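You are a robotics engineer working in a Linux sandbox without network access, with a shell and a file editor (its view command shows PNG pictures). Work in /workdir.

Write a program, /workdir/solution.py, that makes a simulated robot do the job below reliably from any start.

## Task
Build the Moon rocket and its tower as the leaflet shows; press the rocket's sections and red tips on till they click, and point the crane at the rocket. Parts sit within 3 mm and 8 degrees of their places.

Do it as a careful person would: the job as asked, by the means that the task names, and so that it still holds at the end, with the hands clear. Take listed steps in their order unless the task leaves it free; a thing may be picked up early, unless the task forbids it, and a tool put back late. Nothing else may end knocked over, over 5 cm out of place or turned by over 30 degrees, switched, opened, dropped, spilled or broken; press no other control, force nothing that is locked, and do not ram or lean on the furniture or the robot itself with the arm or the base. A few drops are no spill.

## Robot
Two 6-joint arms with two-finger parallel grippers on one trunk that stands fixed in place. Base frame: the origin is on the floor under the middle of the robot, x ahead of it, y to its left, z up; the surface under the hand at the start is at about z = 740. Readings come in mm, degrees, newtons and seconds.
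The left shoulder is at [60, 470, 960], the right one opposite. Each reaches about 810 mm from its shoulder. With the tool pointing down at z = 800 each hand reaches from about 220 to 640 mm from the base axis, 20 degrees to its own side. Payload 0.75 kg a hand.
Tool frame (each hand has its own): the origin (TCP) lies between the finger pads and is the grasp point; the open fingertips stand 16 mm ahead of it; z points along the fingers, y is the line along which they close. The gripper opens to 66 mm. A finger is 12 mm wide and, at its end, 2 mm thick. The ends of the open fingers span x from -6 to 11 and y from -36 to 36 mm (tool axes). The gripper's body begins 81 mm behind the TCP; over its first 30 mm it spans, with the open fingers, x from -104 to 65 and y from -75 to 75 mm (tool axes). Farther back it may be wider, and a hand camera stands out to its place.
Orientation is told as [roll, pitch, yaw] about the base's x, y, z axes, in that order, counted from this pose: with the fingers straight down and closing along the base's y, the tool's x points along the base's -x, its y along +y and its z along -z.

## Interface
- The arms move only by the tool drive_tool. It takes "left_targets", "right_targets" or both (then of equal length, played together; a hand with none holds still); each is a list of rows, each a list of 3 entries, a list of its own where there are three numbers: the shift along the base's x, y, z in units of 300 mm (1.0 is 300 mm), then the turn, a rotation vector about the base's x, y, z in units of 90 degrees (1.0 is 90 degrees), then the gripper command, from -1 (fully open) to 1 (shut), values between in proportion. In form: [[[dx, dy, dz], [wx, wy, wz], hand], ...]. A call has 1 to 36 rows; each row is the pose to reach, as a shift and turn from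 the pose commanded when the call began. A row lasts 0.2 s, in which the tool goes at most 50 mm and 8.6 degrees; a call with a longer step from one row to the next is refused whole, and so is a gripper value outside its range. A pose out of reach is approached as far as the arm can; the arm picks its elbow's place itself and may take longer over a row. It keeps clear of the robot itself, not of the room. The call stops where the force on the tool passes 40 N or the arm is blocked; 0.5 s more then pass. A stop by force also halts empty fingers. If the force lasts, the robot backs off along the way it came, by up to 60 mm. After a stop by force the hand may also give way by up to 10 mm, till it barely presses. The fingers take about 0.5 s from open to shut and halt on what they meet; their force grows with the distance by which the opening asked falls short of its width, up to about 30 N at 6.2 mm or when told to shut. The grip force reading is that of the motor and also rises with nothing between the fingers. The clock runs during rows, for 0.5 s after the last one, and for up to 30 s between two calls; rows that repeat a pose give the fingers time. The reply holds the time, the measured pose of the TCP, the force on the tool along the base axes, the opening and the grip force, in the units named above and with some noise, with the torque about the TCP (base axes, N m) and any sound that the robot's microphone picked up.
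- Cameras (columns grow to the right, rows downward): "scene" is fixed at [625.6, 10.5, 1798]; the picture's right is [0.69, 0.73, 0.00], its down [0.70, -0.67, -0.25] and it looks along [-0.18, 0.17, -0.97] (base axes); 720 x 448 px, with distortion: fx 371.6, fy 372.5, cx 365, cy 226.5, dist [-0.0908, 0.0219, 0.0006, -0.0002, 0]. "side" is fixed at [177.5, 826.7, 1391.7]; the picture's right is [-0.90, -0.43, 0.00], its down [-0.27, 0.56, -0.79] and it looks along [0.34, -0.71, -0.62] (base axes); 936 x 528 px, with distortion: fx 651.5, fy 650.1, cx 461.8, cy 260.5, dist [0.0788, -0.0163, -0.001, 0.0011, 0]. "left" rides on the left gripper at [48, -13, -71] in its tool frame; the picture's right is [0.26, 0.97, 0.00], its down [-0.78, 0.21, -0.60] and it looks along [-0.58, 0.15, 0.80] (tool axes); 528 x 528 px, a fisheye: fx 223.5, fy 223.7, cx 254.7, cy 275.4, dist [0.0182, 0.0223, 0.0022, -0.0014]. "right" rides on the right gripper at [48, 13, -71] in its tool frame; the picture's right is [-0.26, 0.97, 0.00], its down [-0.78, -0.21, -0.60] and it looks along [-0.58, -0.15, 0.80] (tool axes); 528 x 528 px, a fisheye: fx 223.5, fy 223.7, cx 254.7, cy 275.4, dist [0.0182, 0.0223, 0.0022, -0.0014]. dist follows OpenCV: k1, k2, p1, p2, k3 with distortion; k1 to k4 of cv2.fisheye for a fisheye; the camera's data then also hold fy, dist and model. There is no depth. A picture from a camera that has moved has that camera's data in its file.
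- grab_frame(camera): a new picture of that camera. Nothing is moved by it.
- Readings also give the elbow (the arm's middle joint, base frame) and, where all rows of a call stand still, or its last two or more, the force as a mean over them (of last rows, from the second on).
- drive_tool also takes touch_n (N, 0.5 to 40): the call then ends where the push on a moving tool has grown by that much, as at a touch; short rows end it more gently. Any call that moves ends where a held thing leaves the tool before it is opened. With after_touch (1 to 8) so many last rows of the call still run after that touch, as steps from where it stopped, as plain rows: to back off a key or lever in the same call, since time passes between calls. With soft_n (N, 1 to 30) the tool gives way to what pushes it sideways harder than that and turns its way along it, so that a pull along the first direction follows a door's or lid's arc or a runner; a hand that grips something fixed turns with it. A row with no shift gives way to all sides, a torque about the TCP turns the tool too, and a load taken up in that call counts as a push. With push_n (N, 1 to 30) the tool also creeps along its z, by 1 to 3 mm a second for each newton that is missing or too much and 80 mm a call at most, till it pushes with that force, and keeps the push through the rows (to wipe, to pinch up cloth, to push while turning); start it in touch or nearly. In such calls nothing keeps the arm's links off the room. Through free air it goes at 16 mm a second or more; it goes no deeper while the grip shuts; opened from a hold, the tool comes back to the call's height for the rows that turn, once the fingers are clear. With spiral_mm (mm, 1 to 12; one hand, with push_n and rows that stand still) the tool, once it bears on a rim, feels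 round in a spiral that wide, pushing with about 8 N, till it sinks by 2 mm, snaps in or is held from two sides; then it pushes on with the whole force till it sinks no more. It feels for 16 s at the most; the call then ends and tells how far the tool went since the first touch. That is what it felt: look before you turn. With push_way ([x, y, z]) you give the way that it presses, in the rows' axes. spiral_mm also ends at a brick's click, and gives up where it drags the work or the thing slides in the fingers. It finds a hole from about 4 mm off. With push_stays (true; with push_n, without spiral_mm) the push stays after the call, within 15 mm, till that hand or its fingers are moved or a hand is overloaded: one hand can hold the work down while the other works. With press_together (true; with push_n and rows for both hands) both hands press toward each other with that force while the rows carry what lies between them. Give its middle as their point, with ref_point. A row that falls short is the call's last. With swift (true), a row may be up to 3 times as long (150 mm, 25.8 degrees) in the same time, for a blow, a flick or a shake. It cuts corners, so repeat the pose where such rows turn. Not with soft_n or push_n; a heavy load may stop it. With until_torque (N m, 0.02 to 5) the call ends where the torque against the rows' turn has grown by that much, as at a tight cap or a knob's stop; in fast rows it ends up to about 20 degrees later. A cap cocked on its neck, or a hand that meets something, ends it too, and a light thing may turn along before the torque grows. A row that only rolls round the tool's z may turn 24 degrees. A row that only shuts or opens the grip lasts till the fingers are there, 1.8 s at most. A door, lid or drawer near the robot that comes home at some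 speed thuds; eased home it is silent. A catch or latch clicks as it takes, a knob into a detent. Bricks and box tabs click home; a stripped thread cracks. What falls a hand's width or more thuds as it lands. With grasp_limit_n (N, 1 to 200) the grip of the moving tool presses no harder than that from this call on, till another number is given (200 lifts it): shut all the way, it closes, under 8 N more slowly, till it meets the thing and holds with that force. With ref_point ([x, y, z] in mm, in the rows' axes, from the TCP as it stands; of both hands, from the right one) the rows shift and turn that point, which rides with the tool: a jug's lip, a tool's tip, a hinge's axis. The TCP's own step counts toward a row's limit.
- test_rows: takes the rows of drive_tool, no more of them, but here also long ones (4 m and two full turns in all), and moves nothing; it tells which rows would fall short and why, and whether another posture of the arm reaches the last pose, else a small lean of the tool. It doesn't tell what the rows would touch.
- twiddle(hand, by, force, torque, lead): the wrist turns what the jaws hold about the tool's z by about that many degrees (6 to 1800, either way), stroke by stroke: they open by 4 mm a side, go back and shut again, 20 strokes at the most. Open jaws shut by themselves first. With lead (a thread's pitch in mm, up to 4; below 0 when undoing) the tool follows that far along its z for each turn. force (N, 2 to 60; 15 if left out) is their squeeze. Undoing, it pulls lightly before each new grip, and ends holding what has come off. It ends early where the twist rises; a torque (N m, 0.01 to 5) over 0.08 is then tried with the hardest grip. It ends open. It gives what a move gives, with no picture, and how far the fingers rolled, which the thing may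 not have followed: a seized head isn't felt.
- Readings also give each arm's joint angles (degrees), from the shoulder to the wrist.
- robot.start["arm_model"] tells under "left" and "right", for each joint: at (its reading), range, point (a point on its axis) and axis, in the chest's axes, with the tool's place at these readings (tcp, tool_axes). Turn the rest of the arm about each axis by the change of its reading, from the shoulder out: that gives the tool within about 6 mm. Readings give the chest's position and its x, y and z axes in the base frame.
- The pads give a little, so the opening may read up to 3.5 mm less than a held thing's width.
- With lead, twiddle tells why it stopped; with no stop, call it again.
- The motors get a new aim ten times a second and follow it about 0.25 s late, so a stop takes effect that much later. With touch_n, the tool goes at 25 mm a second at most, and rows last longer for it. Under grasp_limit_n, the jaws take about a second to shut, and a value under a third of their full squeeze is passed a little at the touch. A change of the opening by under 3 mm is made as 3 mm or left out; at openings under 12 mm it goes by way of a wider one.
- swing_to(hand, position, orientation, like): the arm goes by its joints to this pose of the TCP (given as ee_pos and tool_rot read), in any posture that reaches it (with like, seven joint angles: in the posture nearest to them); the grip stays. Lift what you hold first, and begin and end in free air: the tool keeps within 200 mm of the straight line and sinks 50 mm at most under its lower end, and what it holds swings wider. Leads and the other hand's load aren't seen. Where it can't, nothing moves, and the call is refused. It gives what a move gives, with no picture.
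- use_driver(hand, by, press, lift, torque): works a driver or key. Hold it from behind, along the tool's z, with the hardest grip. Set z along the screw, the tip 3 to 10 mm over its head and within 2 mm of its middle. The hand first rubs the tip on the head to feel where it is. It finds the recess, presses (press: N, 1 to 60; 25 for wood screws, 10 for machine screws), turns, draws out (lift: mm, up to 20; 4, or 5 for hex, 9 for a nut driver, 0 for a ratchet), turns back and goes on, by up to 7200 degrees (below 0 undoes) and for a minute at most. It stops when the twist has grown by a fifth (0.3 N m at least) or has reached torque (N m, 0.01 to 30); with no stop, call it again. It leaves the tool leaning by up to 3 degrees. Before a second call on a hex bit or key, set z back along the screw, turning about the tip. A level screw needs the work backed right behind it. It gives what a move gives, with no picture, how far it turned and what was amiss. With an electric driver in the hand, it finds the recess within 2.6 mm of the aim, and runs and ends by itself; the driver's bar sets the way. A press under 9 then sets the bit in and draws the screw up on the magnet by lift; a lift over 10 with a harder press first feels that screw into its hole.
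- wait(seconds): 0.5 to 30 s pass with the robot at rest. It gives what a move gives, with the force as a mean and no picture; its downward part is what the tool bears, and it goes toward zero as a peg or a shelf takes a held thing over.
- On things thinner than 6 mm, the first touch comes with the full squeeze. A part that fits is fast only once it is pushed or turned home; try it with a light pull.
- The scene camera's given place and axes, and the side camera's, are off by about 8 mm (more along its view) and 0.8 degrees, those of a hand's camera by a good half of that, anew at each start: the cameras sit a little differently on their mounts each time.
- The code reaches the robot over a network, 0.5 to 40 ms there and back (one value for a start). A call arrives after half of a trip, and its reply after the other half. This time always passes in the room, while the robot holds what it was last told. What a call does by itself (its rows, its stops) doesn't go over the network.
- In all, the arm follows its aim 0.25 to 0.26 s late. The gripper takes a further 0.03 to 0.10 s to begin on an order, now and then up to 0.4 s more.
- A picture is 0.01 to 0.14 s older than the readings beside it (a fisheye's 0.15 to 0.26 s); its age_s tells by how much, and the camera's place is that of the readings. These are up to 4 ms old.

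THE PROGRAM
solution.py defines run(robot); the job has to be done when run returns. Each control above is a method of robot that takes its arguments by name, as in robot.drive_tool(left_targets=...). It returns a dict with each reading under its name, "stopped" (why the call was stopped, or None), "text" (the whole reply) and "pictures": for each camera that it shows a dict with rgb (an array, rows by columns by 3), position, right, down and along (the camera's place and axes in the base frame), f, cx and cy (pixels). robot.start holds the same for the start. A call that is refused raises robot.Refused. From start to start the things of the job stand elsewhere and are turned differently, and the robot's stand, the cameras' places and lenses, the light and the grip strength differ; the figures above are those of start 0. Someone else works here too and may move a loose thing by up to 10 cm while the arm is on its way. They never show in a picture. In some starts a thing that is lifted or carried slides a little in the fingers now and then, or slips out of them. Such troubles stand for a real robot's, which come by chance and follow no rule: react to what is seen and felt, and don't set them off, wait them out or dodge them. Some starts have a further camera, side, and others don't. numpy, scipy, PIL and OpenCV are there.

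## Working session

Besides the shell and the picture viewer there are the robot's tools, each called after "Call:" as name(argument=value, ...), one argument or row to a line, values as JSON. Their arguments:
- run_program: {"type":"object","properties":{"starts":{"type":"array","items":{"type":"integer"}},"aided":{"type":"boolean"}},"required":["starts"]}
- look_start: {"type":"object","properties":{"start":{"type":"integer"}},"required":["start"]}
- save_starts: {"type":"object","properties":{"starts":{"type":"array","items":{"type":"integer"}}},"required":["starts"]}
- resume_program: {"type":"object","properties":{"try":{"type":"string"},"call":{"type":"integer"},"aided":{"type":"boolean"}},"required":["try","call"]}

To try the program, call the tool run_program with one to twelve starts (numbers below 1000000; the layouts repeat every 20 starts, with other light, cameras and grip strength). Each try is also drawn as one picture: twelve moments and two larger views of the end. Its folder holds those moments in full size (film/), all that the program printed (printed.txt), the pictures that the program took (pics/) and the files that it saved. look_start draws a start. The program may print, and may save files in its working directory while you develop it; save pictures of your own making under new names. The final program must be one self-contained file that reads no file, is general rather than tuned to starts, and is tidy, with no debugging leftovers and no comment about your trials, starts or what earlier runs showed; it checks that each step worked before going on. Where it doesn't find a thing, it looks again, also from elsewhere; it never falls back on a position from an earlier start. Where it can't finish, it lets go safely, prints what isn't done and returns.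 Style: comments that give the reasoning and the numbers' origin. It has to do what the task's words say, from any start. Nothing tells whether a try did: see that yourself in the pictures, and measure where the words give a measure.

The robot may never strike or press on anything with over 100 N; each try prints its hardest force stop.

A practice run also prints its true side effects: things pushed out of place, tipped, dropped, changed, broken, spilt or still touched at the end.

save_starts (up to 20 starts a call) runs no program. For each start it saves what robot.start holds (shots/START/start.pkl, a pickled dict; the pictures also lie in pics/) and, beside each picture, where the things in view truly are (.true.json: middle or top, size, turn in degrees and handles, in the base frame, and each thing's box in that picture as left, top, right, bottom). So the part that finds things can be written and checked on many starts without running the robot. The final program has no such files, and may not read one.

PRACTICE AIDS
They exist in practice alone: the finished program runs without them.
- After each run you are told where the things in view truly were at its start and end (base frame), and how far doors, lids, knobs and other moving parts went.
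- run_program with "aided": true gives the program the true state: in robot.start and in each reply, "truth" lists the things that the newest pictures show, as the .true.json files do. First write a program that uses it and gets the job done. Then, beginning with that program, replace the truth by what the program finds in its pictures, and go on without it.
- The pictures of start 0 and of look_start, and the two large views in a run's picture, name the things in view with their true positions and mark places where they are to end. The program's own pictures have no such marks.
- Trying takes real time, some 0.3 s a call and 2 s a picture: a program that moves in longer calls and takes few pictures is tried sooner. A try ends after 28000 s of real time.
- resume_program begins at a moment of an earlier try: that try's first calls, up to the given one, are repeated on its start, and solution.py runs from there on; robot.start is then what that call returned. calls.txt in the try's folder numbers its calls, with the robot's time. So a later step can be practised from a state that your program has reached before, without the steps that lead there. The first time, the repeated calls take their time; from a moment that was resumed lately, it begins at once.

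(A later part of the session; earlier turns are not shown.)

```bash
cd /workdir && cat src/f_rig.py src/g_plan.py src/i_steps.py
```

```text
# ------------------------------------------------------------------ the robot and what it knows

class Rig:
    """Both arms and the things on the table, kept in step with the pictures.

    One covariance covers the errors of both arms and the places of the landmarks (pad and trays),
    so that every picture of a landmark also calibrates the arm that took it."""

    def __init__(self, robot):
        self.robot, self.reply = robot, robot.start
        self.arms = [Arm(hand, robot.start) for hand in ("left", "right")]
        self.things, self.landmarks, self.sounds = [], [], []
        self.covariance = np.diag(np.tile(Arm.DOUBT, 2) ** 2)
        size = len(Arm.DOUBT)
        self.states = {arm: np.arange(size) + k * size for k, arm in enumerate(self.arms)}

    def take_command(self, arm):
        """Rows count from the commanded pose, which no reading tells; a swing to a pose just above makes it known."""
        place, angles = np.add(self.reply[arm.hand + "_ee_pos"], (0, 0, 15)), list(self.reply[arm.hand + "_tool_rot"])
        self.reply = self.robot.swing_to(hand=arm.hand, position=list(place), orientation=angles,
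                                         like=list(self.reply[arm.hand + "_joint angles"]))
        arm.read(self.reply)
        arm.take_over(tool_pose(place, angles))

    def add_landmarks(self, bodies):
        """Takes on landmarks from a fixed camera, which may have seen them all up to 25 mm off the same way."""
        first = len(self.covariance)
        self.covariance = np.pad(self.covariance, (0, 3 * len(bodies)))
        self.covariance[first:, first:] = np.kron(np.ones((len(bodies), len(bodies))), np.diag([12.0, 12.0, 0.0]) ** 2)
        for k, body in enumerate(bodies):
            self.states[body] = first + 3 * k + np.arange(3)
            self.loosen(body, 5)
        self.landmarks += bodies
        self.things += bodies

    def loosen(self, landmark, doubt):
        """Allows for a landmark having shifted by doubt (mm), and turned by as much at 150 mm from its middle."""
        self.covariance[self.states[landmark], self.states[landmark]] += np.square([doubt, doubt, doubt / 150])

    def forget(self, arm, way):
        """The remainder of an arm's error is another one after a way (mm) of 100 or so."""
        states, kept = self.states[arm][Arm.REMAINDER], np.exp(-(way + 2) / 100)
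        arm.error[Arm.REMAINDER] *= kept
        self.covariance[states] *= kept
        self.covariance[:, states] *= kept
        self.covariance[states, states] += (1 - kept ** 2) * Arm.DOUBT[Arm.REMAINDER] ** 2

    def shoot(self, arm):
        picture = Picture(self.robot.grab_frame(camera=arm.hand)["pictures"][arm.hand])
        arm.locate(picture.read @ inverse(arm.given_mount))
        return arm.mounted(picture)

    def fit(self, picture, wanted, free=None, reach=(6, 3), guesses=0):
        """Fits the arms, the landmarks and the free things to a picture; accept() or undo() must follow."""
        root = np.linalg.cholesky(self.covariance)
        linked = {arm: arm.sensitivity() @ root[self.states[arm]] for arm in self.arms}
        linked.update({body: np.eye(6)[:, [0, 1, 5]] @ root[self.states[body]] for body in self.landmarks})
        return Fit([picture], self.things, wanted, free or {}, linked, reach, guesses)

    def accept(self, fit):
        root, size = np.linalg.cholesky(self.covariance), len(self.covariance)
        self.covariance = root @ np.linalg.inv(fit.information)[:size, :size] @ root.T
        for arm in self.arms:
            arm.error += root[self.states[arm]] @ fit.x[:size]
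            arm.locate()

    def drive(self, arm, poses, rest=0, **options):
        """Commands poses, in as many calls as it takes; a stop ends them. Returns how far the hand went."""
        poses, start = poses + poses[-1:] * rest, arm.T
        for first in range(0, len(poses), 36):
            batch = poses[first:first + 36]
            self.reply = self.robot.drive_tool(**{arm.hand + "_targets": [arm.row(T) for T in batch]}, **options)
            arm.command = batch[-1]
            self.sounds += [line for line in self.reply["text"].splitlines() if line.startswith("heard")]
            if self.reply["stopped"]:
                break
        for each in self.arms:
            each.read(self.reply)
        if "commanded pose is now the measured one" in self.reply["text"]:
            arm.take_over(arm.chain.frames(arm.q)[2])
        step = gap(start, arm.T)
        way = norm(step[:3]) + 200 * norm(step[3:])
        self.forget(arm, way)
        arm.locate()
        return way

    def follow(self, arm, path, rest=1, free=True, **options):
        """Runs through joint angles. A way that ends in free air tells how far the command must lead the joints."""
        way = self.drive(arm, arm.commands(path), rest, **options)
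        if free and not self.reply["stopped"]:
            # Half of what one short move misses by is chance; after a long one the sag has truly changed.
            arm.lead = arm.lead + min(0.6 + way / 300, 1) * (arm.chain.angles(arm.command) - arm.q - arm.slack - arm.lead)

    def move(self, arm, goal, stride=20, rest=1, free=True, **options):
        self.follow(arm, arm.line(arm.T, goal, stride), rest, free, **options)

    def grip(self, arm, opening, force=200):
        arm.opening = opening
        self.drive(arm, [arm.command], 2, grasp_limit_n=force)

    def press(self, arm, forces, done=lambda: False):
        """Pushes straight down with each force (N) in turn until done(), and lets up again."""
        start, load, now = arm.q + arm.lead + arm.slack, arm.yielding(), 0
        for force in forces:
            self.drive(arm, [arm.chain.frames(start + f * load)[2] for f in np.linspace(now, force, 4)[1:]], 2)
            now = force
            # The robot would stop at a reading of 40 N.
            if self.reply["stopped"] or done() or norm(arm.force) > 34:
                break
        self.let_up(arm)

    def let_up(self, arm):
        """Brings the command back to where the hand is, so that it no longer pushes."""
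        rest = arm.q + arm.lead + arm.slack / 2
        self.drive(arm, [arm.chain.frames(q)[2] for q in np.linspace(arm.chain.angles(arm.command), rest, 6)[1:]], 1)

    def stir(self, arm, centre, radius, force):
        """Takes the tool out from a pose, round it and back while it bears down, for a part to drop into its hole."""
        angles = np.radians(np.arange(0, 481, 24))
        radii = radius * np.minimum(np.minimum(angles, angles[::-1]) / np.radians(72), 1)
        path = arm.angles(np.array([shift(r * np.cos(a), r * np.sin(a)) @ centre for a, r in zip(angles, radii)]))
        self.drive(arm, arm.commands(path, force), 1)
# ------------------------------------------------------------------ planning

GRIP_POINT = shift(2, 0, 6)  # the middle of the pads' ends, in the tool's frame
FINGER_GAP = 8.0  # between each open finger and the part: thrice the usual error of an approach
ROUND = 15  # a round part is tried at headings this far apart


class Kind:
    """How the parts of one shape are handled.

    period is the turn that leaves the shape the same, width its size between the fingers,
    grips the points (x, z) for the middle of the pads, headings the ways that the hand may face.
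    forces are the grip (N) for carrying, and the hardest that the part may get if it slides in a press."""

    def __init__(self, name, period, width, grips, headings=(0,), forces=(24, 200)):
        self.name, self.shape, self.period, self.width, self.forces = name, SHAPES[name], period, width, forces
        self.opening = min(OPEN, width + 2 * FINGER_GAP)
        self.skin = self.shape.skin(6)
        self.spins = np.array([turn("z", angle) for angle in range(0, 360, period)])
        tilts = [sign * tilt for tilt in (12, 24, 34, 43, 49, 54, 62, 75, 90, 105) for sign in (1, -1)] + [0]
        options = list(itertools.product(enumerate(grips), headings, tilts))
        self.holds = np.array([upright(x, 0, z, heading) @ turn("y", -tilt) @ TOOL_DOWN @ inverse(GRIP_POINT)
                               for (_, (x, z)), heading, tilt in options])
        # An upright hand sees the pad best and presses straightest; the first grip is the surest.
        self.costs = np.array([0.4 * (tilt / 45) ** 2 + 0.2 * rank for (rank, _), _, tilt in options])


KINDS = {kind.name: kind for kind in (
    Kind("tail", 90, 60.2, [(0, 23)], range(0, 90, ROUND)),
    Kind("fin", 360, 3.8, [(4, 25), (10, 22), (16, 18)], (0, 180), (200, 200)),
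    Kind("first", ROUND, 50.2, [(0, 60), (0, 70)]),
    Kind("booster", ROUND, 26, [(0, 80), (0, 91)]),
    Kind("tip", ROUND, 26, [(0, 13)], forces=(19, 23)),  # a thin shell: the full squeeze of 30 N can shatter it
    Kind("ring", ROUND, 50.2, [(0, 14)]),
    Kind("second", ROUND, 50.2, [(0, 34)]),
    Kind("third", ROUND, 35, [(0, 21)]),
    Kind("capsule", ROUND, 25, [(0, 15)]),
    Kind("escape", ROUND, 14.8, [(0, 14)]),
    Kind("tower", 90, 26.4, [(0, 80), (0, 92)]),
    Kind("crane", 360, 26, [(0, 19), (-7, 20), (-13, 21), (-19, 21)], (0, 180)),
)}


class Outline:
    """An arm's hand and forearm as points, to measure how much room they have.

    Room is the distance from the nearest thing as a share of what is comfortable:
    5 mm for the fingers and what they carry, 15 mm for the rest, whose size is less well known."""

    LEAST = 0.4

    def __init__(self, arm):
        self.arm = arm
        y = -13 * arm.side
        self.body = Shape([box(*span, "hand") for span in (
            (-35, 25, -80, 80, -103, -72), (-30, 30, -20, 20, -135, -103),  # the fingers' rail, the motor
            (25, 63, y - 12, y + 12, -95, -75),  # the camera
            (-122, -77, -22, 22, -142, -92), (-77, -30, -22, 22, -142, -100),  # an unused camera, its bracket
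            (-45, 25, -40, 40, -220, -135))]).skin(9)  # the wrist
        blade, knuckle = FINGERS[1]
        self.finger = np.vstack([blade.skin(4), knuckle.skin(8)])
        self.forearm = Shape([box(0, arm.chain.fore, -30, 30, -30, 30, "hand")]).skin(20)

    def room(self, q, opening, bodies, load=np.zeros((0, 3)), between=None):
        """The room at the joint angles q. load are points that ride with the tool, between a body amid the fingers."""
        joints, axes, _ = self.arm.chain.frames(q + self.arm.error[:6])
        finger = self.finger + (0, opening / 2, 0)
        points = np.vstack([apply(self.arm.tool_at(q), np.vstack([finger, finger * (1, -1, 1), load, self.body])),
                            apply(pose(joints[2], np.c_[axes[3], axes[1], np.cross(axes[3], axes[1])]), self.forearm)])
        comfort = np.where(np.arange(len(points)) < 2 * len(finger) + len(load), 5.0, 15.0)
        room = ((points[:, 2] - TABLE_Z) / comfort).min()
        if between:
            room = min(room, between.distance(points[comfort > 5]).min() / 10)
        for body in bodies:
            local = apply(inverse(body.T), points)
            near = np.all((local > body.shape.low - 45) & (local < body.shape.high + 45), axis=1)
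            if near.any():
                room = min(room, (body.shape.distance(local[near]) / comfort[near]).min())
        return room


def strain(arm, tools):
    """How awkward tool poses are for an arm: 0 for an easy one, inf for one that it can't take."""
    q, stretch = arm.angles(tools), arm.chain.stretch(tools)
    spare = np.degrees(np.minimum(q - arm.chain.limits[:, 0], arm.chain.limits[:, 1] - q))
    roll, pitch, spin = np.moveaxis(np.degrees(q[..., 3:]), -1, 0)
    # A straight elbow or wrist is singular: small shifts of the tool then need large turns.
    cost = (np.maximum(stretch - 0.9, 0) / 0.065) ** 3 + (np.maximum(stretch - 0.985, 0) / 0.005) ** 2 \
        + (np.maximum(32 - pitch, 0) / 12) ** 2 + 0.5 * (roll / 90) ** 2 + 0.3 * (spin / 150) ** 2
    # What lies just beyond a straight arm is reached by leaning the hand.
    possible = (stretch < 1.008) & (stretch > 0.4) & (pitch > 14) & np.all(spare > (5, 2, 2, 12, 5, 12), axis=-1)
    return np.where(possible, cost, np.inf)


def leaned(arm, tool, pivot):
    """The tool's pose, leaned about a point toward the shoulder if the arm would be too straight.

    3.5 degrees is what the play of a peg or slot takes while it is only just entered."""
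    wrist = arm.chain.wrist(tool)
    excess = norm(wrist) * (1 - 0.988 / arm.chain.stretch(tool))
    axis = np.cross(wrist, wrist + arm.chain.shoulder - pivot) * (1, 1, 0)
    angle = np.clip(excess * norm(wrist) / (norm(axis) + 1), 0, np.radians(3.5))
    return pose(pivot, rotation(unit(axis) * angle)) @ shift(*-pivot) @ tool


class Station:
    """A pose that a part may be put at or taken from, coming straight down by rise (mm)."""

    def __init__(self, T, rise, step=None):
        self.T, self.rise, self.step = T, rise, step


class Leg:
    """One carry: an arm takes a part in this hold and puts it at a station.

    At each end, spin is the turn of the part's shape that is meant, and rise the height at which the hand is free."""

    def __init__(self, planner, take, put):
        _, arm, hold, _ = take
        self.arm, self.hold, self.station = planner.outlines[arm].arm, planner.kind.holds[hold], planner.stations[put[0]]
        self.spin, self.end_spin = (planner.kind.spins[end[3]] for end in (take, put))
        self.rise, self.end_rise = (planner.rises[end[0], hold, end[3]] for end in (take, put))


class Planner:
    """Finds the cheapest series of carries that brings a part to one of its goals.

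    A part that no one hand can both take and fit is set down on the way and taken anew.
    Postures are priced all at once; the slow test for room is made only for those on the cheapest series."""

    LEG_COST = 4.0  # a further carry is about as risky as the most awkward posture

    def __init__(self, outlines, part, goals, rests, bodies):
        self.outlines, self.kind = outlines, KINDS[part.name]
        self.bodies = [body for body in bodies if body is not part]
        self.stations = [Station(part.T, 0)] + goals + rests
        self.goals = np.arange(len(goals)) + 1
        kind, places = self.kind, np.array([station.T for station in self.stations])
        self.tools = places[:, None, None] @ kind.spins @ kind.holds[:, None]  # station, hold, spin
        # The hand has to get high enough for the fingertips to clear the part, or for the part to clear its peg.
        tops = np.array([apply(T, kind.skin)[:, 2].max() for T in places])
        self.rises = np.maximum(tops[:, None, None] + 22 - self.tools[..., 2, 3],
                                np.array([station.rise for station in self.stations])[:, None, None])
        raised = self.tools.copy()
        raised[..., 2, 3] += self.rises
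        self.costs = np.stack([np.maximum(strain(outline.arm, self.tools), strain(outline.arm, raised))
                               for outline in outlines], 1) + kind.costs[:, None] / 2  # station, arm, hold, spin
        for k, outline in enumerate(outlines):
            corners = outline.body[ConvexHull(outline.body).vertices]
            self.costs[:, k][(self.tools[..., 2, :3] @ corners.T).min(-1) + self.tools[..., 2, 3] < TABLE_Z + 6] = np.inf
        self.tested = np.zeros(self.costs.shape, bool)
        self.least = self.costs.min(-1)

    def test(self, index):
        station, arm, hold, spin = index
        outline, tool = self.outlines[arm], self.tools[station, hold, spin]
        part, room = Body(self.kind.name, self.kind.shape, self.stations[station].T), 1.0
        # The test begins 3 mm up, since the fingertips are meant to come close to what a low part stands on.
        for height in np.linspace(3, self.rises[station, hold, spin], 3):
            q = outline.arm.angles(leaned(outline.arm, shift(0, 0, height) @ tool, part.T[:3, 3] + (0, 0, height)))
            room = min(room, outline.room(q, self.kind.opening, self.bodies, between=part))
            if room < outline.LEAST:
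                break
        self.costs[index] += 8 * (1 - room) ** 2 if room >= outline.LEAST else np.inf
        self.tested[index] = True
        self.least[index[:3]] = self.costs[index[:3]].min()

    def cheapest(self):
        """The cost and the takes and puts (station, arm, hold, spin) of the cheapest series of up to three carries."""
        least = self.least.reshape(len(self.stations), -1)
        reached, trail, best = np.r_[0, np.full(len(least) - 1, np.inf)], [], (np.inf, [])
        for _ in range(3):
            taken = reached[:, None] + least
            put = taken.min(0) + least + self.LEG_COST
            trail.insert(0, (taken.argmin(0), put.argmin(1)))
            reached = put.min(1)
            station = self.goals[reached[self.goals].argmin()]
            if reached[station] < best[0]:
                best = reached[station], []
                for came_from, carried_by in trail:
                    way = np.unravel_index(carried_by[station], self.least.shape[1:])
                    ends = came_from[carried_by[station]], station
                    best[1][:0] = [(end, *way, self.costs[(end, *way)].argmin()) for end in ends]
                    station = ends[0]
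            reached[self.goals] = np.inf
        return best

    def plan(self):
        """The cost of the cheapest series with room enough, and its first carry (None if there is no series)."""
        for _ in range(3000):
            cost, series = self.cheapest()
            untested = [index for index in series if not self.tested[index]]
            if not series:
                break
            if not untested:
                self.series = series
                return cost, Leg(self, *series[:2])
            for index in untested:
                self.test(index)
        return np.inf, None


def floor_under(landmarks, spots):
    """The height of the flat surface under spots (x, y), and how far each is from the nearest edge of one."""
    height, margin = np.full(len(spots), TABLE_Z), np.full(len(spots), np.inf)
    for body in landmarks:
        floor = body.shape.solids[0].corners.max(0)
        beyond = (abs((spots - body.T[:2, 3]) @ body.T[:2, :2]) - floor[:2]).max(1)
        height[beyond < 0] += floor[2]
        margin = np.minimum(margin, abs(beyond))
    return height, margin


def lattice(low, high, spacing):
    return np.stack(np.meshgrid(*(np.arange(a, b, spacing) for a, b in zip(low, high))), -1).reshape(-1, 2)


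def resting_places(landmarks, things, kind):
    """Free, flat spots between and on the landmarks, where a part can be set down upright."""
    outline = ConvexHull(np.vstack([apply(body.T, body.shape.solids[0].corners)[:, :2] for body in landmarks]))
    grid, foot = lattice(outline.min_bound, outline.max_bound, 12), norm(kind.skin[kind.skin[:, 2] < 1, :2]).max()
    grid = grid[(grid @ outline.equations[:, :2].T + outline.equations[:, 2]).max(1) < -foot]
    height, margin = floor_under(landmarks, grid)
    spots, flat = np.c_[grid, height], margin > foot + 10
    for body in things:
        solids = [solid for solid in body.shape.solids if solid.corners[:, 2].max() > PAD_TOP + 1] \
            if body in landmarks else body.shape.solids
        for solid, height in itertools.product(solids, (3, 10)):
            flat &= solid.distance(apply(inverse(body.T), spots + (0, 0, height))) > kind.shape.radius_xy + 14
    chosen = []
    for spot in spots[flat]:
        if all(norm(spot - other) > 30 for other in chosen):
            chosen.append(spot)
    return [Station(upright(*spot, yaw), 15) for spot in chosen for yaw in range(0, kind.period, 30)]


def route(outline, goal, bodies):
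    """Joint angles that take the hand and its load up, across and down to a pose, as low as there is room."""
    arm = outline.arm
    load = apply(arm.held.local, KINDS[arm.held.name].skin) if arm.held else np.zeros((0, 3))
    bodies = [body for body in bodies if not body.rides(arm)]

    def room(path):
        return min(outline.room(q, max(arm.width, arm.opening), bodies, load) for q in path)

    def raised(T, z):
        """T at another height, drawn in toward the shoulder where the arm would get too straight."""
        high = shift(0, 0, z - T[2, 3]) @ T
        wrist, longest = arm.chain.wrist(high), max(0.97 * (arm.chain.upper + arm.chain.fore), norm(arm.chain.wrist(T)))
        inward = max(norm(wrist[:2]) - np.sqrt(max(longest ** 2 - wrist[2] ** 2, 1)), 0)
        return shift(*-inward * unit(wrist[:2])) @ high

    ends, options = (arm.T, goal), []
    for extra in (0, 20, 45, 75, 110, 150, 200, 260):
        tops = [raised(T, max(arm.T[2, 3], goal[2, 3]) + extra) for T in ends]
        up, down = arm.line(arm.T, tops[0], 20), arm.line(tops[1], goal, 20)
        across = arm.sweep(up[-1], arm.angles(tops[1]))
        fine = [a + share * (b - a) for a, b in zip([up[-1]] + across, across) for share in (0.5, 1)]
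        # Fast travel wants more than twice the room of slow work; the ways up and down begin where it is tight.
        margin = min(room([up[-1]] + fine) / 2.4, room(up[1:] + down[:-1] + [up[-1]]) / 0.8)
        # The arm trails its command, so it would cut the corners if their rows weren't repeated.
        options.append((margin, up + up[-1:] + across + across[-1:] + down))
        if margin >= 1:
            break
    margin, path = max(options, key=lambda option: option[0])
    return path if margin > 0.3 else None
# ------------------------------------------------------------------ the leaflet

class Step:
    """One part's place: its pose on the part of an earlier step (base; None is the pad).

    entry is the height above that place at which the part first meets its peg or slot,
    and aside how far along the base's x it must keep from that place on its way down."""

    def __init__(self, title, name, base, local, entry, clicks=False, aside=0.0):
        self.title, self.name, self.base, self.local = title, name, base, local
        self.entry, self.clicks, self.aside, self.part = entry, clicks, aside, None


def leaflet_steps():
    """The leaflet's steps in its order; the steps within one inner list may come in any order."""
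    tail = Step("tail section", "tail", None, upright(ROCKET_X, 0, PAD_TOP, 45), 9.9)
    fins = [Step("fin", "fin", tail, turn("z", yaw) @ shift(FIN_RADIUS), 34.2) for yaw in (0, 90, 180, 270)]
    first = Step("first stage", "first", tail, shift(z=34.2), 8.9, True)
    # A booster stands only 1.4 mm from the tail, and would land on its rim if it came straight down.
    boosters = [Step("booster", "booster", None, shift(ROCKET_X + side * BOOSTER_OFFSET, 0, PAD_TOP), 11.9, aside=side * 7)
                for side in (-1, 1)]
    tips = [Step("red tip", "tip", booster, shift(z=99.1), 7.8, True) for booster in boosters]
    ring = Step("black ring", "ring", first, shift(z=80.4), 8.9, True)
    second = Step("second stage", "second", ring, shift(z=16.2), 9.0, True)
    third = Step("third stage", "third", second, shift(z=56.6), 8.8, True)
    capsule = Step("capsule", "capsule", third, shift(z=39.6), 7.8, True)
    escape = Step("escape tower", "escape", capsule, shift(z=27.3), 6.6, True)
    lower = Step("lower tower section", "tower", None, shift(TOWER_X, 0, PAD_TOP), 11.9)
    upper = Step("upper tower section", "tower", lower, shift(z=100.2), 11.8)
    crane = Step("crane", "crane", upper, shift(z=100.2), 11.8)  # its jib is along the pad's x, toward the rocket
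    return [[tail], fins, [first], boosters, tips, [ring], [second], [third], [capsule], [escape], [lower], [upper], [crane]]
```

```bash
cd /workdir && cat src/h_find.py src/j_survey.py
```

```text
# ------------------------------------------------------------------ finding things

HUE_PLANE = np.array([(1, -1, 0) / np.sqrt(2), (1, 1, -2) / np.sqrt(6)]).T  # the two directions across grey


class Evidence:
    """For every other pixel of a picture: how much better each paint explains it than the known things do."""

    def __init__(self, picture, grounds, others):
        self.picture, self.eye = picture, picture.T[:3, 3]
        colour = cv2.resize(picture.rgb, None, fx=0.5, fy=0.5, interpolation=cv2.INTER_AREA)
        self.size = colour.shape[:2]
        pixels = lattice((0.5, 0.5), picture.rgb.shape[1::-1], 2)
        self.rays = picture.rays(pixels)
        self.depth, index, _, self.paint = cast(grounds, self.eye, self.rays)
        self.paint[index < 0] = PAINT["wood"]
        # The hand is modelled only roughly, so a wide border round it is left out.
        hand = (cast(picture.fingers, self.eye, self.rays)[1] >= 0).reshape(self.size).astype(np.uint8)
        self.valid = picture.shows(pixels) & (cv2.dilate(hand, np.ones((9, 9))).ravel() == 0)
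        logs = np.log(colour.reshape(-1, 3) + 6)
        spots = self.eye + self.depth[:, None] * self.rays
        near = self.valid & np.all((spots[:, :2] > WORK_AREA[0]) & (spots[:, :2] < WORK_AREA[1]), axis=1)
        self.likelihood = self.judge(logs - self.colour_cast((logs - PAINT_LOG[self.paint])[near]), colour.mean(2).ravel())
        self.explain(others)

    @staticmethod
    def colour_cast(misses):
        """The commonest difference between the ground's colours and the usual ones: the camera's tint and exposure."""
        tint = np.median(misses, 0) if len(misses) else np.zeros(3)
        for _ in range(6):
            weight = np.exp(-(norm((misses - tint) @ HUE_PLANE) / 0.1) ** 2 - ((misses - tint).mean(1) / 0.5) ** 2)
            tint = tint + weight @ (misses - tint) / (weight.sum() + 1)
        return tint

    def judge(self, logs, level):
        """Each paint's log likelihood. Its hue may be bleached, or tinted by the ground; shade darkens it at little cost."""
        hue, ground = logs @ HUE_PLANE, PAINT_LOG[self.paint] @ HUE_PLANE
        found = []
        for paint, slack in zip(PAINT_LOG, PAINT_SLACK):
            own, tint = 0.2 * np.sqrt(slack) * paint @ HUE_PLANE, 0.12 * slack * ground
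            x, y = (hue - paint @ HUE_PLANE - tint * (slack > 1.3)).T
            noise = (0.04 + 2 / (level + 6)) ** 2
            a, b, c = (own[i] * own[j] + tint[:, i] * tint[:, j] + noise * (i == j) for i, j in ((0, 0), (0, 1), (1, 1)))
            brighter = (logs - paint).mean(1)
            found.append(-0.5 * ((c * x * x - 2 * b * x * y + a * y * y) / (a * c - b * b) + np.log(a * c - b * b)
                                 + (brighter / np.where(brighter > 0, 0.25 * slack, 0.6)) ** 2))
        return np.array(found, np.float32)

    def explain(self, bodies):
        """Takes more things as known."""
        depth, index, _, paint = cast(bodies, self.eye, self.rays)
        front = (index >= 0) & (depth < self.depth)
        self.depth[front], self.paint[front] = depth[front], paint[front]
        known = self.likelihood[self.paint, np.arange(len(self.paint))]
        # What neither paint explains says nothing for either of them, hence the floor.
        self.gain = np.clip(np.maximum(self.likelihood, -1) - np.maximum(known, -1), -3, 3) / 3
        self.valid &= self.paint != PAINT["unknown"]

    def weigh(self, points, paints, normals=None):
        """The gains at points, and the pixels that a square millimetre there covers (none where it is hidden)."""
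        sight = self.eye - points
        distance = norm(sight)
        column, row = np.moveaxis(np.clip(self.picture.project(points) / 2, 0, np.array(self.size[::-1]) - 1).astype(int), -1, 0)
        at = row * self.size[1] + column
        facing = 1 if normals is None else np.maximum((sight * normals).sum(-1), 0) / distance
        return self.gain[paints, at], facing * (self.picture.focal / distance) ** 2 * (distance < self.depth[at] + 12) * self.valid[at]


class Finder:
    """Looks for things of one shape: first by their colours at every pose, then by their edges at the best few."""

    def __init__(self, name, shape, headings, period=None):
        self.name, self.shape, self.random = name, shape, np.random.default_rng(0)
        # Lines drawn at random meet a surface evenly, so their entry points are a fair sample of it.
        body, hits = Body(name, shape, shift(z=TABLE_Z + 40 * shape.radius) @ shift(*-shape.middle)), []
        for way in unit(self.random.normal(size=(80, 3))):
            eye = apply(body.T, shape.middle) + 20 * shape.radius * way
            across = unit(np.cross(way, self.random.normal(size=(30, 3)))) * np.sqrt(self.random.random((30, 1)))
            rays = unit(across / 20 - way)
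            depth, index, normal, paint = cast([body], eye, rays)
            hits += list(np.c_[apply(inverse(body.T), eye + depth[:, None] * rays), normal, paint][index >= 0])
        hits = self.random.permutation(hits)[:400]
        self.points, self.normals, self.paints = hits[:, :3], hits[:, 3:6], hits[:, 6].astype(int)
        grid = self.random.uniform(shape.low, shape.high, (4000, 3))
        self.centre = grid[shape.distance(grid) < 0].mean(0)
        self.headings, self.rests = headings, list(self.toppled(period)) if period else []

    def toppled(self, period):
        """The other ways to rest on a floor: those where tipping by 10 degrees either way would lift the centre."""
        corners = np.vstack([solid.corners for solid in self.shape.solids]) - self.centre
        for axis in "yx" if period == 360 else "y":
            angles = np.arange(0, 360, 2)
            heights = np.array([-apply(turn(axis, angle), corners)[:, 2].min() for angle in angles])
            lowest = np.min([np.roll(heights, k) for k in range(-5, 6)], axis=0)
            for angle, height in zip(angles[heights == lowest], heights[heights == lowest]):
                if 0 < angle < (360 if period == 360 else 181) and (axis, angle) != ("x", 180):
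                    yield shift(z=height) @ turn(axis, angle) @ shift(*-self.centre)

    def weigh(self, views, poses, count=None):
        """Gains and weights: view x pose x surface point."""
        axes = np.swapaxes(poses[:, :3, :3], 1, 2)
        points, normals = self.points[:count] @ axes + poses[:, None, :3, 3], self.normals[:count] @ axes
        return np.swapaxes([view.weigh(points, self.paints[:count], normals) for view in views], 0, 1)

    def scores(self, views, poses, count=None):
        return np.concatenate([self.weigh(views, poses[first:first + 2000], count).prod(0).sum(0).mean(1)
                               for first in range(0, len(poses), 2000)])

    def candidates(self, views, spots, rests, headings):
        """Scores and poses for a centre over any of the spots (x, y, floor): a few turns at each of the best places."""
        poses, paints = [], np.flatnonzero(np.bincount(self.paints) > len(self.paints) / 8)
        for rest in rests:
            weighed = [view.weigh(spots + (0, 0, apply(rest, self.centre)[2]), paints[:, None]) for view in views]
            promise = sum(gain.max(0) * weight for gain, weight in weighed)
            turned = np.array([turn("z", angle) @ rest for angle in headings])
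            poses += [shift(*spot) @ turned for spot in spots[np.argsort(-promise)[:800 // len(rests)]]]
        poses = np.concatenate(poses)
        poses, found = poses[np.argsort(-self.scores(views, poses, 50))], []
        for _ in range(3):
            centres = poses[:, :2, :3] @ self.centre + poses[:, :2, 3]
            here = norm(centres - centres[:1]) < 0.8 * self.shape.radius
            rivals, poses = poses[here][:400], poses[~here]
            rivals = rivals[np.argsort(-self.scores(views, rivals))] if len(rivals) else rivals
            for _ in range(4):
                if len(rivals):
                    found.append(self.polish(views, rivals[0]))
                    cos = ((rivals[:, :3, :3] * rivals[0, :3, :3]).sum((1, 2)) - 1) / 2
                    rivals = rivals[cos < np.cos(np.radians(20))]
        return found

    def polish(self, views, T):
        for size in 0.1 * self.shape.radius * np.array([1, 0.5, 0.25]):
            middle = shift(*apply(T, self.centre))
            steps = self.random.normal(size=(40, 3)) * (size, size, 40 * size / self.shape.radius) * (np.arange(40) > 0)[:, None]
            poses = np.array([middle @ upright(x, y, 0, yaw) @ inverse(middle) @ T for x, y, yaw in steps])
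            scores = self.scores(views, poses)
            T = poses[scores.argmax()]
        return scores.max(), T

    def verify(self, views, T, others):
        """Fits a candidate to the four clearest views of it; returns it, and the share of its edges borne out."""
        body, clearness = Body(self.name, self.shape, T), self.weigh(views, T[None])[1].sum((1, 2))
        share, count = Fit([views[k].picture for k in np.argsort(clearness)[-4:]], others + [body], [body],
                           {body: resting_spread(body, 0.05 * self.shape.radius + 1.5)}, None, (9, 4, 3), 300).seen(body)
        return body, share * count / (count + 10)

    def find(self, views, spots, others):
        """The likeliest thing (or None), and the share of its edges borne out."""
        best, top = (0.0, None, 0.0), 1e-9
        # Most things stand, so that is tried first and gets the benefit of the doubt.
        for rests, headings, bonus in (([shift(*-self.centre[:2])], self.headings, 0.08), (self.rests, range(0, 360, ROUND), 0)):
            found = self.candidates(views, spots, rests, headings) if rests and best[2] < 0.8 else []
            for score, T in sorted(found, key=lambda candidate: -candidate[0]):
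                top = max(top, score) if best[1] is None else top
                # The merit counts the colours' evidence and the edges'; a true thing shows 90 % of its edges at most.
                merit = bonus + 0.5 * np.log(max(score / top, 0.01))
                if merit + 0.9 > best[0]:
                    body, share = self.verify(views, T, others)
                    best = max(best, (merit + share, body, share), key=lambda result: result[0])
        return best[1:]


def resting_spread(part, doubt):
    """How a part that rests on something flat may be off: in place and heading, and a little in lean if it lies."""
    middle = part.T @ shift(*part.shape.middle)
    lean = 1.5 * doubt if lean_of(part.T) > 30 else 0
    return spread_about(shift(*middle[:3, 3]), part.T, doubt, doubt, 0.1 * lean, lean, lean, doubt * min(80 / part.shape.radius, 2.5))
# ------------------------------------------------------------------ getting about, and keeping track

class Mishap(Exception):
    """A step didn't work out; it may be tried again."""


class Surveyor(Rig):
    """Knows where everything is: the landmarks, the loose parts and what must not be touched.

    Whatever a picture fails to show at its place goes into lost, to be searched for."""

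    # Large parts are looked for first, so that their pixels aren't taken for small ones.
    KIT = "first second tail tower tower booster booster ring third crane tip tip fin fin fin fin capsule escape".split()
    # The share of its edges that a thing must show. True things show 60 % or more, wrong places under 40 %.
    FOUND, MISSED = 0.5, 0.35
    # Heights, headings and tilts of the hand for seeing a spot from several sides.
    VIEWS = (210, 0, 10), (185, -40, 10), (185, 40, 10), (165, 0, -10)

    def __init__(self, robot):
        super().__init__(robot)
        self.outlines = {arm: Outline(arm) for arm in self.arms}
        self.obstacles = [Body("stand", stand_shape(), np.eye(4))]
        self.pad, self.loose, self.lost, self.parked = None, [], [], set()
        self.finders = {name: Finder(name, kind.shape, range(0, kind.period, ROUND), kind.period) for name, kind in KINDS.items()}
        for name, shape, headings in (("leaflet", leaflet_shape(), range(-45, 46, ROUND)),  # it faces its reader
                                      ("green tray", tray_shape("green"), range(0, 180, ROUND)),
                                      ("blue tray", tray_shape("blue"), range(0, 180, ROUND)),
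                                      ("pad", pad_shape(), range(0, 360, ROUND))):
            self.finders[name] = Finder(name, shape, headings)

    # -------------------------------------------------------------- moving

    def travel(self, arm, goal):
        path = route(self.outlines[arm], goal, self.things + self.obstacles)
        if path is None:
            raise Mishap("there is no room on the way")
        self.parked.discard(arm)
        self.follow(arm, path, rest=2)
        if self.reply["stopped"]:
            raise Mishap("the arm was stopped on its way")
        # No sag is as large as this, so the robot must have changed its command by itself.
        if abs(arm.lead + arm.SAG).max() > np.radians(2):
            self.take_command(arm)
            self.move(arm, goal, 8, rest=2)

    def park(self, arm):
        """Takes a hand to the side of the table, out of the other's way and the scene camera's."""
        if arm not in self.parked:
            self.travel(arm, shift(280, arm.side * 520, 1040) @ TOOL_DOWN)
            self.parked.add(arm)

    def work_with(self, arm):
        for other in self.arms:
            if other is not arm:
                self.park(other)

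    def correct(self, arm, goal, tolerance, tries=2):
        """Friction leaves a move off by about a millimetre each way, by chance, so another may do better."""
        for _ in range(tries):
            miss = goal[:3, 3] - arm.T[:3, 3]
            if norm(miss[:2]) < tolerance and abs(miss[2]) < 1.8:
                break
            self.move(arm, goal, 4)

    def view(self, arm, point, height, heading, tilt):
        """Brings a hand's camera to where it has a point of the table in view, ahead of the fingers, if it can."""
        way = point[:2] - arm.chain.shoulder[:2]
        for higher, back, ahead in sorted(itertools.product((0, 50, 110, 180), (0, 50, 100), (0, 20)), key=sum):
            x, y = arm.chain.shoulder[:2] + unit(way) * np.clip(norm(way) - 70 - back, 250, 510 + 3 * ahead - back)
            goal = upright(x, y, TABLE_Z + height + higher, bearing(way) + heading) @ turn("y", -tilt - ahead) @ TOOL_DOWN
            load = apply(arm.held.local, KINDS[arm.held.name].skin) if arm.held else np.zeros((0, 3))
            others = [body for body in self.things + self.obstacles if body is not arm.held]
            if strain(arm, goal) < 3 and self.outlines[arm].room(arm.angles(goal), OPEN, others, load) > 2.4:
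                self.work_with(arm)
                arm.opening = arm.opening if arm.held else OPEN
                self.travel(arm, goal)
                return True
        return False

    def nearest_arm(self, point):
        return min(self.arms, key=lambda arm: (arm.held is None, norm(point[:2] - arm.chain.shoulder[:2])))

    # -------------------------------------------------------------- looking

    def missed(self, fit, body):
        """Whether a picture that shows enough of a body's place doesn't show the body."""
        share, count = fit.seen(body)
        return count > 40 and share < self.MISSED

    def look(self, picture, free=None, reach=(9, 3), guesses=300):
        """Fits the arm, the landmarks and the free things to a picture of a hand."""
        free, covariance = free or {}, self.covariance.copy()
        fixed = [body for body in self.things if body not in [*self.loose, *free] and not any(map(body.rides, self.lost))]
        for _ in range(2):
            fit = self.fit(picture, fixed + list(free), free, reach, guesses)
            moved = [body for body in self.landmarks if self.missed(fit, body)]
            if not moved:
                self.accept(fit)
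                return fit
            # A landmark that was only nudged is caught again by a wider search.
            fit.undo()
            for body in moved:
                self.loosen(body, 8)
            reach, guesses = (max(reach[0], 30), 9, 3), max(guesses, 2000)
        self.covariance = covariance
        self.lost += moved
        return self.look(picture, free)

    def check_on_others(self, picture, but):
        """Refines the loose parts that a picture shows from near by, and notes those that have gone."""
        for part in self.loose:
            if part not in [but, *self.lost] and norm(part.T[:3, 3] - picture.T[:3, 3]) < 260:
                fit = Fit([picture], self.things, [part], {part: resting_spread(part, 1.5)}, None, (8, 3), 100)
                if self.missed(fit, part):
                    self.lost.append(part)
                if fit.seen(part)[0] < 0.7 or fit.seen(part)[1] < 40:
                    fit.undo()

    def scout(self, arm, point, views=VIEWS, reach=(12, 4), guesses=500):
        """Pictures of a spot from several sides."""
        pictures = []
        for view in views:
            if self.view(arm, point, *view):
                pictures.append(self.shoot(arm))
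                self.look(pictures[-1], None, reach, guesses)
                pictures[-1].freeze()
        return pictures

    # -------------------------------------------------------------- finding

    def spots(self, spacing, middle=None, radius=np.inf):
        """Where a thing may rest (x, y, floor): anywhere within reach, or near some point."""
        grid = lattice(*WORK_AREA, spacing)
        grid = grid if middle is None else grid[norm(grid - middle[:2]) < radius]
        return np.c_[grid, floor_under(self.landmarks, grid)[0]]

    def settle_on_floor(self, part):
        """Makes a loose part ride on the tray or pad that it rests on."""
        middle = apply(part.T, part.shape.middle)[None, :2]
        part.attach(next((body for body in self.landmarks if floor_under([body], middle)[0] > TABLE_Z), None))

    def find_landmarks(self):
        """Finds the leaflet, the trays and the pad: in the scene camera's picture, or else from a raised hand."""
        found = {}
        spots = np.c_[lattice((200, -650), (900, 650), 14), np.zeros(4650)] + (0, 0, TABLE_Z)
        for arm, y in [(None, 0)] * 2 + [(arm, arm.side * y) for y in (250, 0, 100) for arm in self.arms]:
            if arm and not self.view(arm, np.array([450, y]), 300, 0, 10):
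                continue
            picture = self.shoot(arm) if arm else Picture(self.robot.grab_frame(camera="scene")["pictures"]["scene"])
            picture.freeze()
            view = Evidence(picture, [], self.obstacles + list(found.values()))
            for name in ("leaflet", "green tray", "blue tray", "pad"):
                if name not in found:
                    body, share = self.finders[name].find([view], spots[spots[:, 0] > 480] if name == "leaflet" else spots,
                                                          self.obstacles + list(found.values()))
                    if share > (0.4 if name == "leaflet" else 0.6):  # the leaflet's print hides many of its edges
                        found[name] = body
                        view.explain([body])
            if len(found) == 4:
                self.obstacles.append(found.pop("leaflet"))
                self.pad = found["pad"]
                self.add_landmarks(list(found.values()))
                return
        raise Mishap("the leaflet, the trays and the pad weren't all found")

    def find_parts(self, names, pictures, spots):
        """Looks for loose parts in pictures of the hands, and returns the names of those that weren't found."""
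        for picture in pictures:
            Fit([picture], self.things, self.landmarks, {picture: spread(1.5, 1.5, 1.5, 0.3, 0.3, 0.3)}, None, (8, 3), 100)
        others = self.obstacles + [body for body in self.things if body not in self.landmarks]
        views, missing = [Evidence(picture, self.landmarks, others) for picture in pictures], []
        for name in names:
            part, share = self.finders[name].find(views, spots, self.things) if views else (None, 0)
            if share < self.FOUND:
                missing.append(name)
                continue
            self.settle_on_floor(part)
            self.things.append(part)
            self.loose.append(part)
            for view in views:
                view.explain([part])
                # Each part that is found also pins the pictures down better for the smaller ones to come.
                Fit([view.picture], self.things, self.things, {view.picture: spread(0.7, 0.7, 0.7, 0.15, 0.15, 0.15)}, None, (3,))
        return missing

    def search(self, names, near):
        """Looks for parts round a point, then round the landmarks, then all over the table."""
        names = self.find_parts(names, self.scout(self.nearest_arm(near), near), self.spots(4, near, 170))
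        wider = [body.T[:2, 3] for body in self.landmarks] + list(lattice((320, -480), (700, 500), 240))
        for point in sorted(wider, key=lambda point: norm(point - near[:2])):
            if names:
                names = self.find_parts(names, self.scout(self.nearest_arm(point), point, self.VIEWS[:3]), self.spots(4, point, 200))
        if names:
            raise Mishap(f"the {names[0]} is nowhere to be seen")

    def survey(self):
        """Finds everything, and calibrates both arms by what their cameras see of the landmarks."""
        for arm in self.arms:
            self.take_command(arm)
        for arm in self.arms:
            self.park(arm)
        self.find_landmarks()
        trays, pictures = [body for body in self.landmarks if body is not self.pad], []
        for arm in self.arms[::-1]:
            # Until the arm is calibrated, its readings and the landmarks may together be 45 px off.
            self.scout(arm, self.pad.T[:3, 3], [(240, 0, 10)], (48, 14, 4), 4000)
            pictures += self.scout(arm, self.pad.T[:3, 3], [(210, 35, 25), (210, -35, 20)], (24, 9, 3), 2000)
            for tray in trays:
                if self.nearest_arm(tray.T[:3, 3]) is arm:
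                    pictures += self.scout(arm, tray.T[:3, 3], self.VIEWS, (24, 9, 3), 2000)
        self.recover()
        spots = self.spots(4)
        missing = self.find_parts(self.KIT, pictures, spots[spots[:, 2] == TABLE_Z + TRAY_FLOOR])
        if missing:
            self.search(missing, trays[0].T[:3, 3])

    def relocate(self, landmark):
        """Finds a tray or the pad that was moved; what stands on it goes along."""
        point, grounds = landmark.T[:3, 3], [body for body in self.landmarks if body is not landmark]
        others = [body for body in self.things + self.obstacles if not body.rides(landmark)]
        views = [Evidence(picture, grounds, others) for picture in self.scout(self.nearest_arm(point), point, self.VIEWS[:3])]
        spots = self.spots(8, point, 140) * (1, 1, 0) + (0, 0, TABLE_Z)
        body, share = self.finders[landmark.name].find(views, spots, others) if views else (None, 0)
        if share < self.MISSED:
            raise Mishap(f"the {landmark.name} isn't where it was")
        # A tray looks the same either way round, and nothing has turned it so far.
        landmark.T = upright(*body.T[:3, 3], yaw_of(landmark.T) + wrap(yaw_of(body.T) - yaw_of(landmark.T), 180))
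        self.loosen(landmark, 2)

    def recover(self):
        """Searches for whatever is lost. A part can be searched for only with empty hands."""
        for landmark in [body for body in self.lost if body in self.landmarks]:
            self.relocate(landmark)
            self.lost.remove(landmark)
        parts = sorted((body for body in self.lost if body not in self.landmarks), key=lambda part: self.KIT.index(part.name))
        if parts and not any(arm.held for arm in self.arms):
            for part in parts:
                for listed in (self.lost, self.loose, self.things):
                    listed.remove(part)
            self.search([part.name for part in parts], parts[0].T[:3, 3])
```

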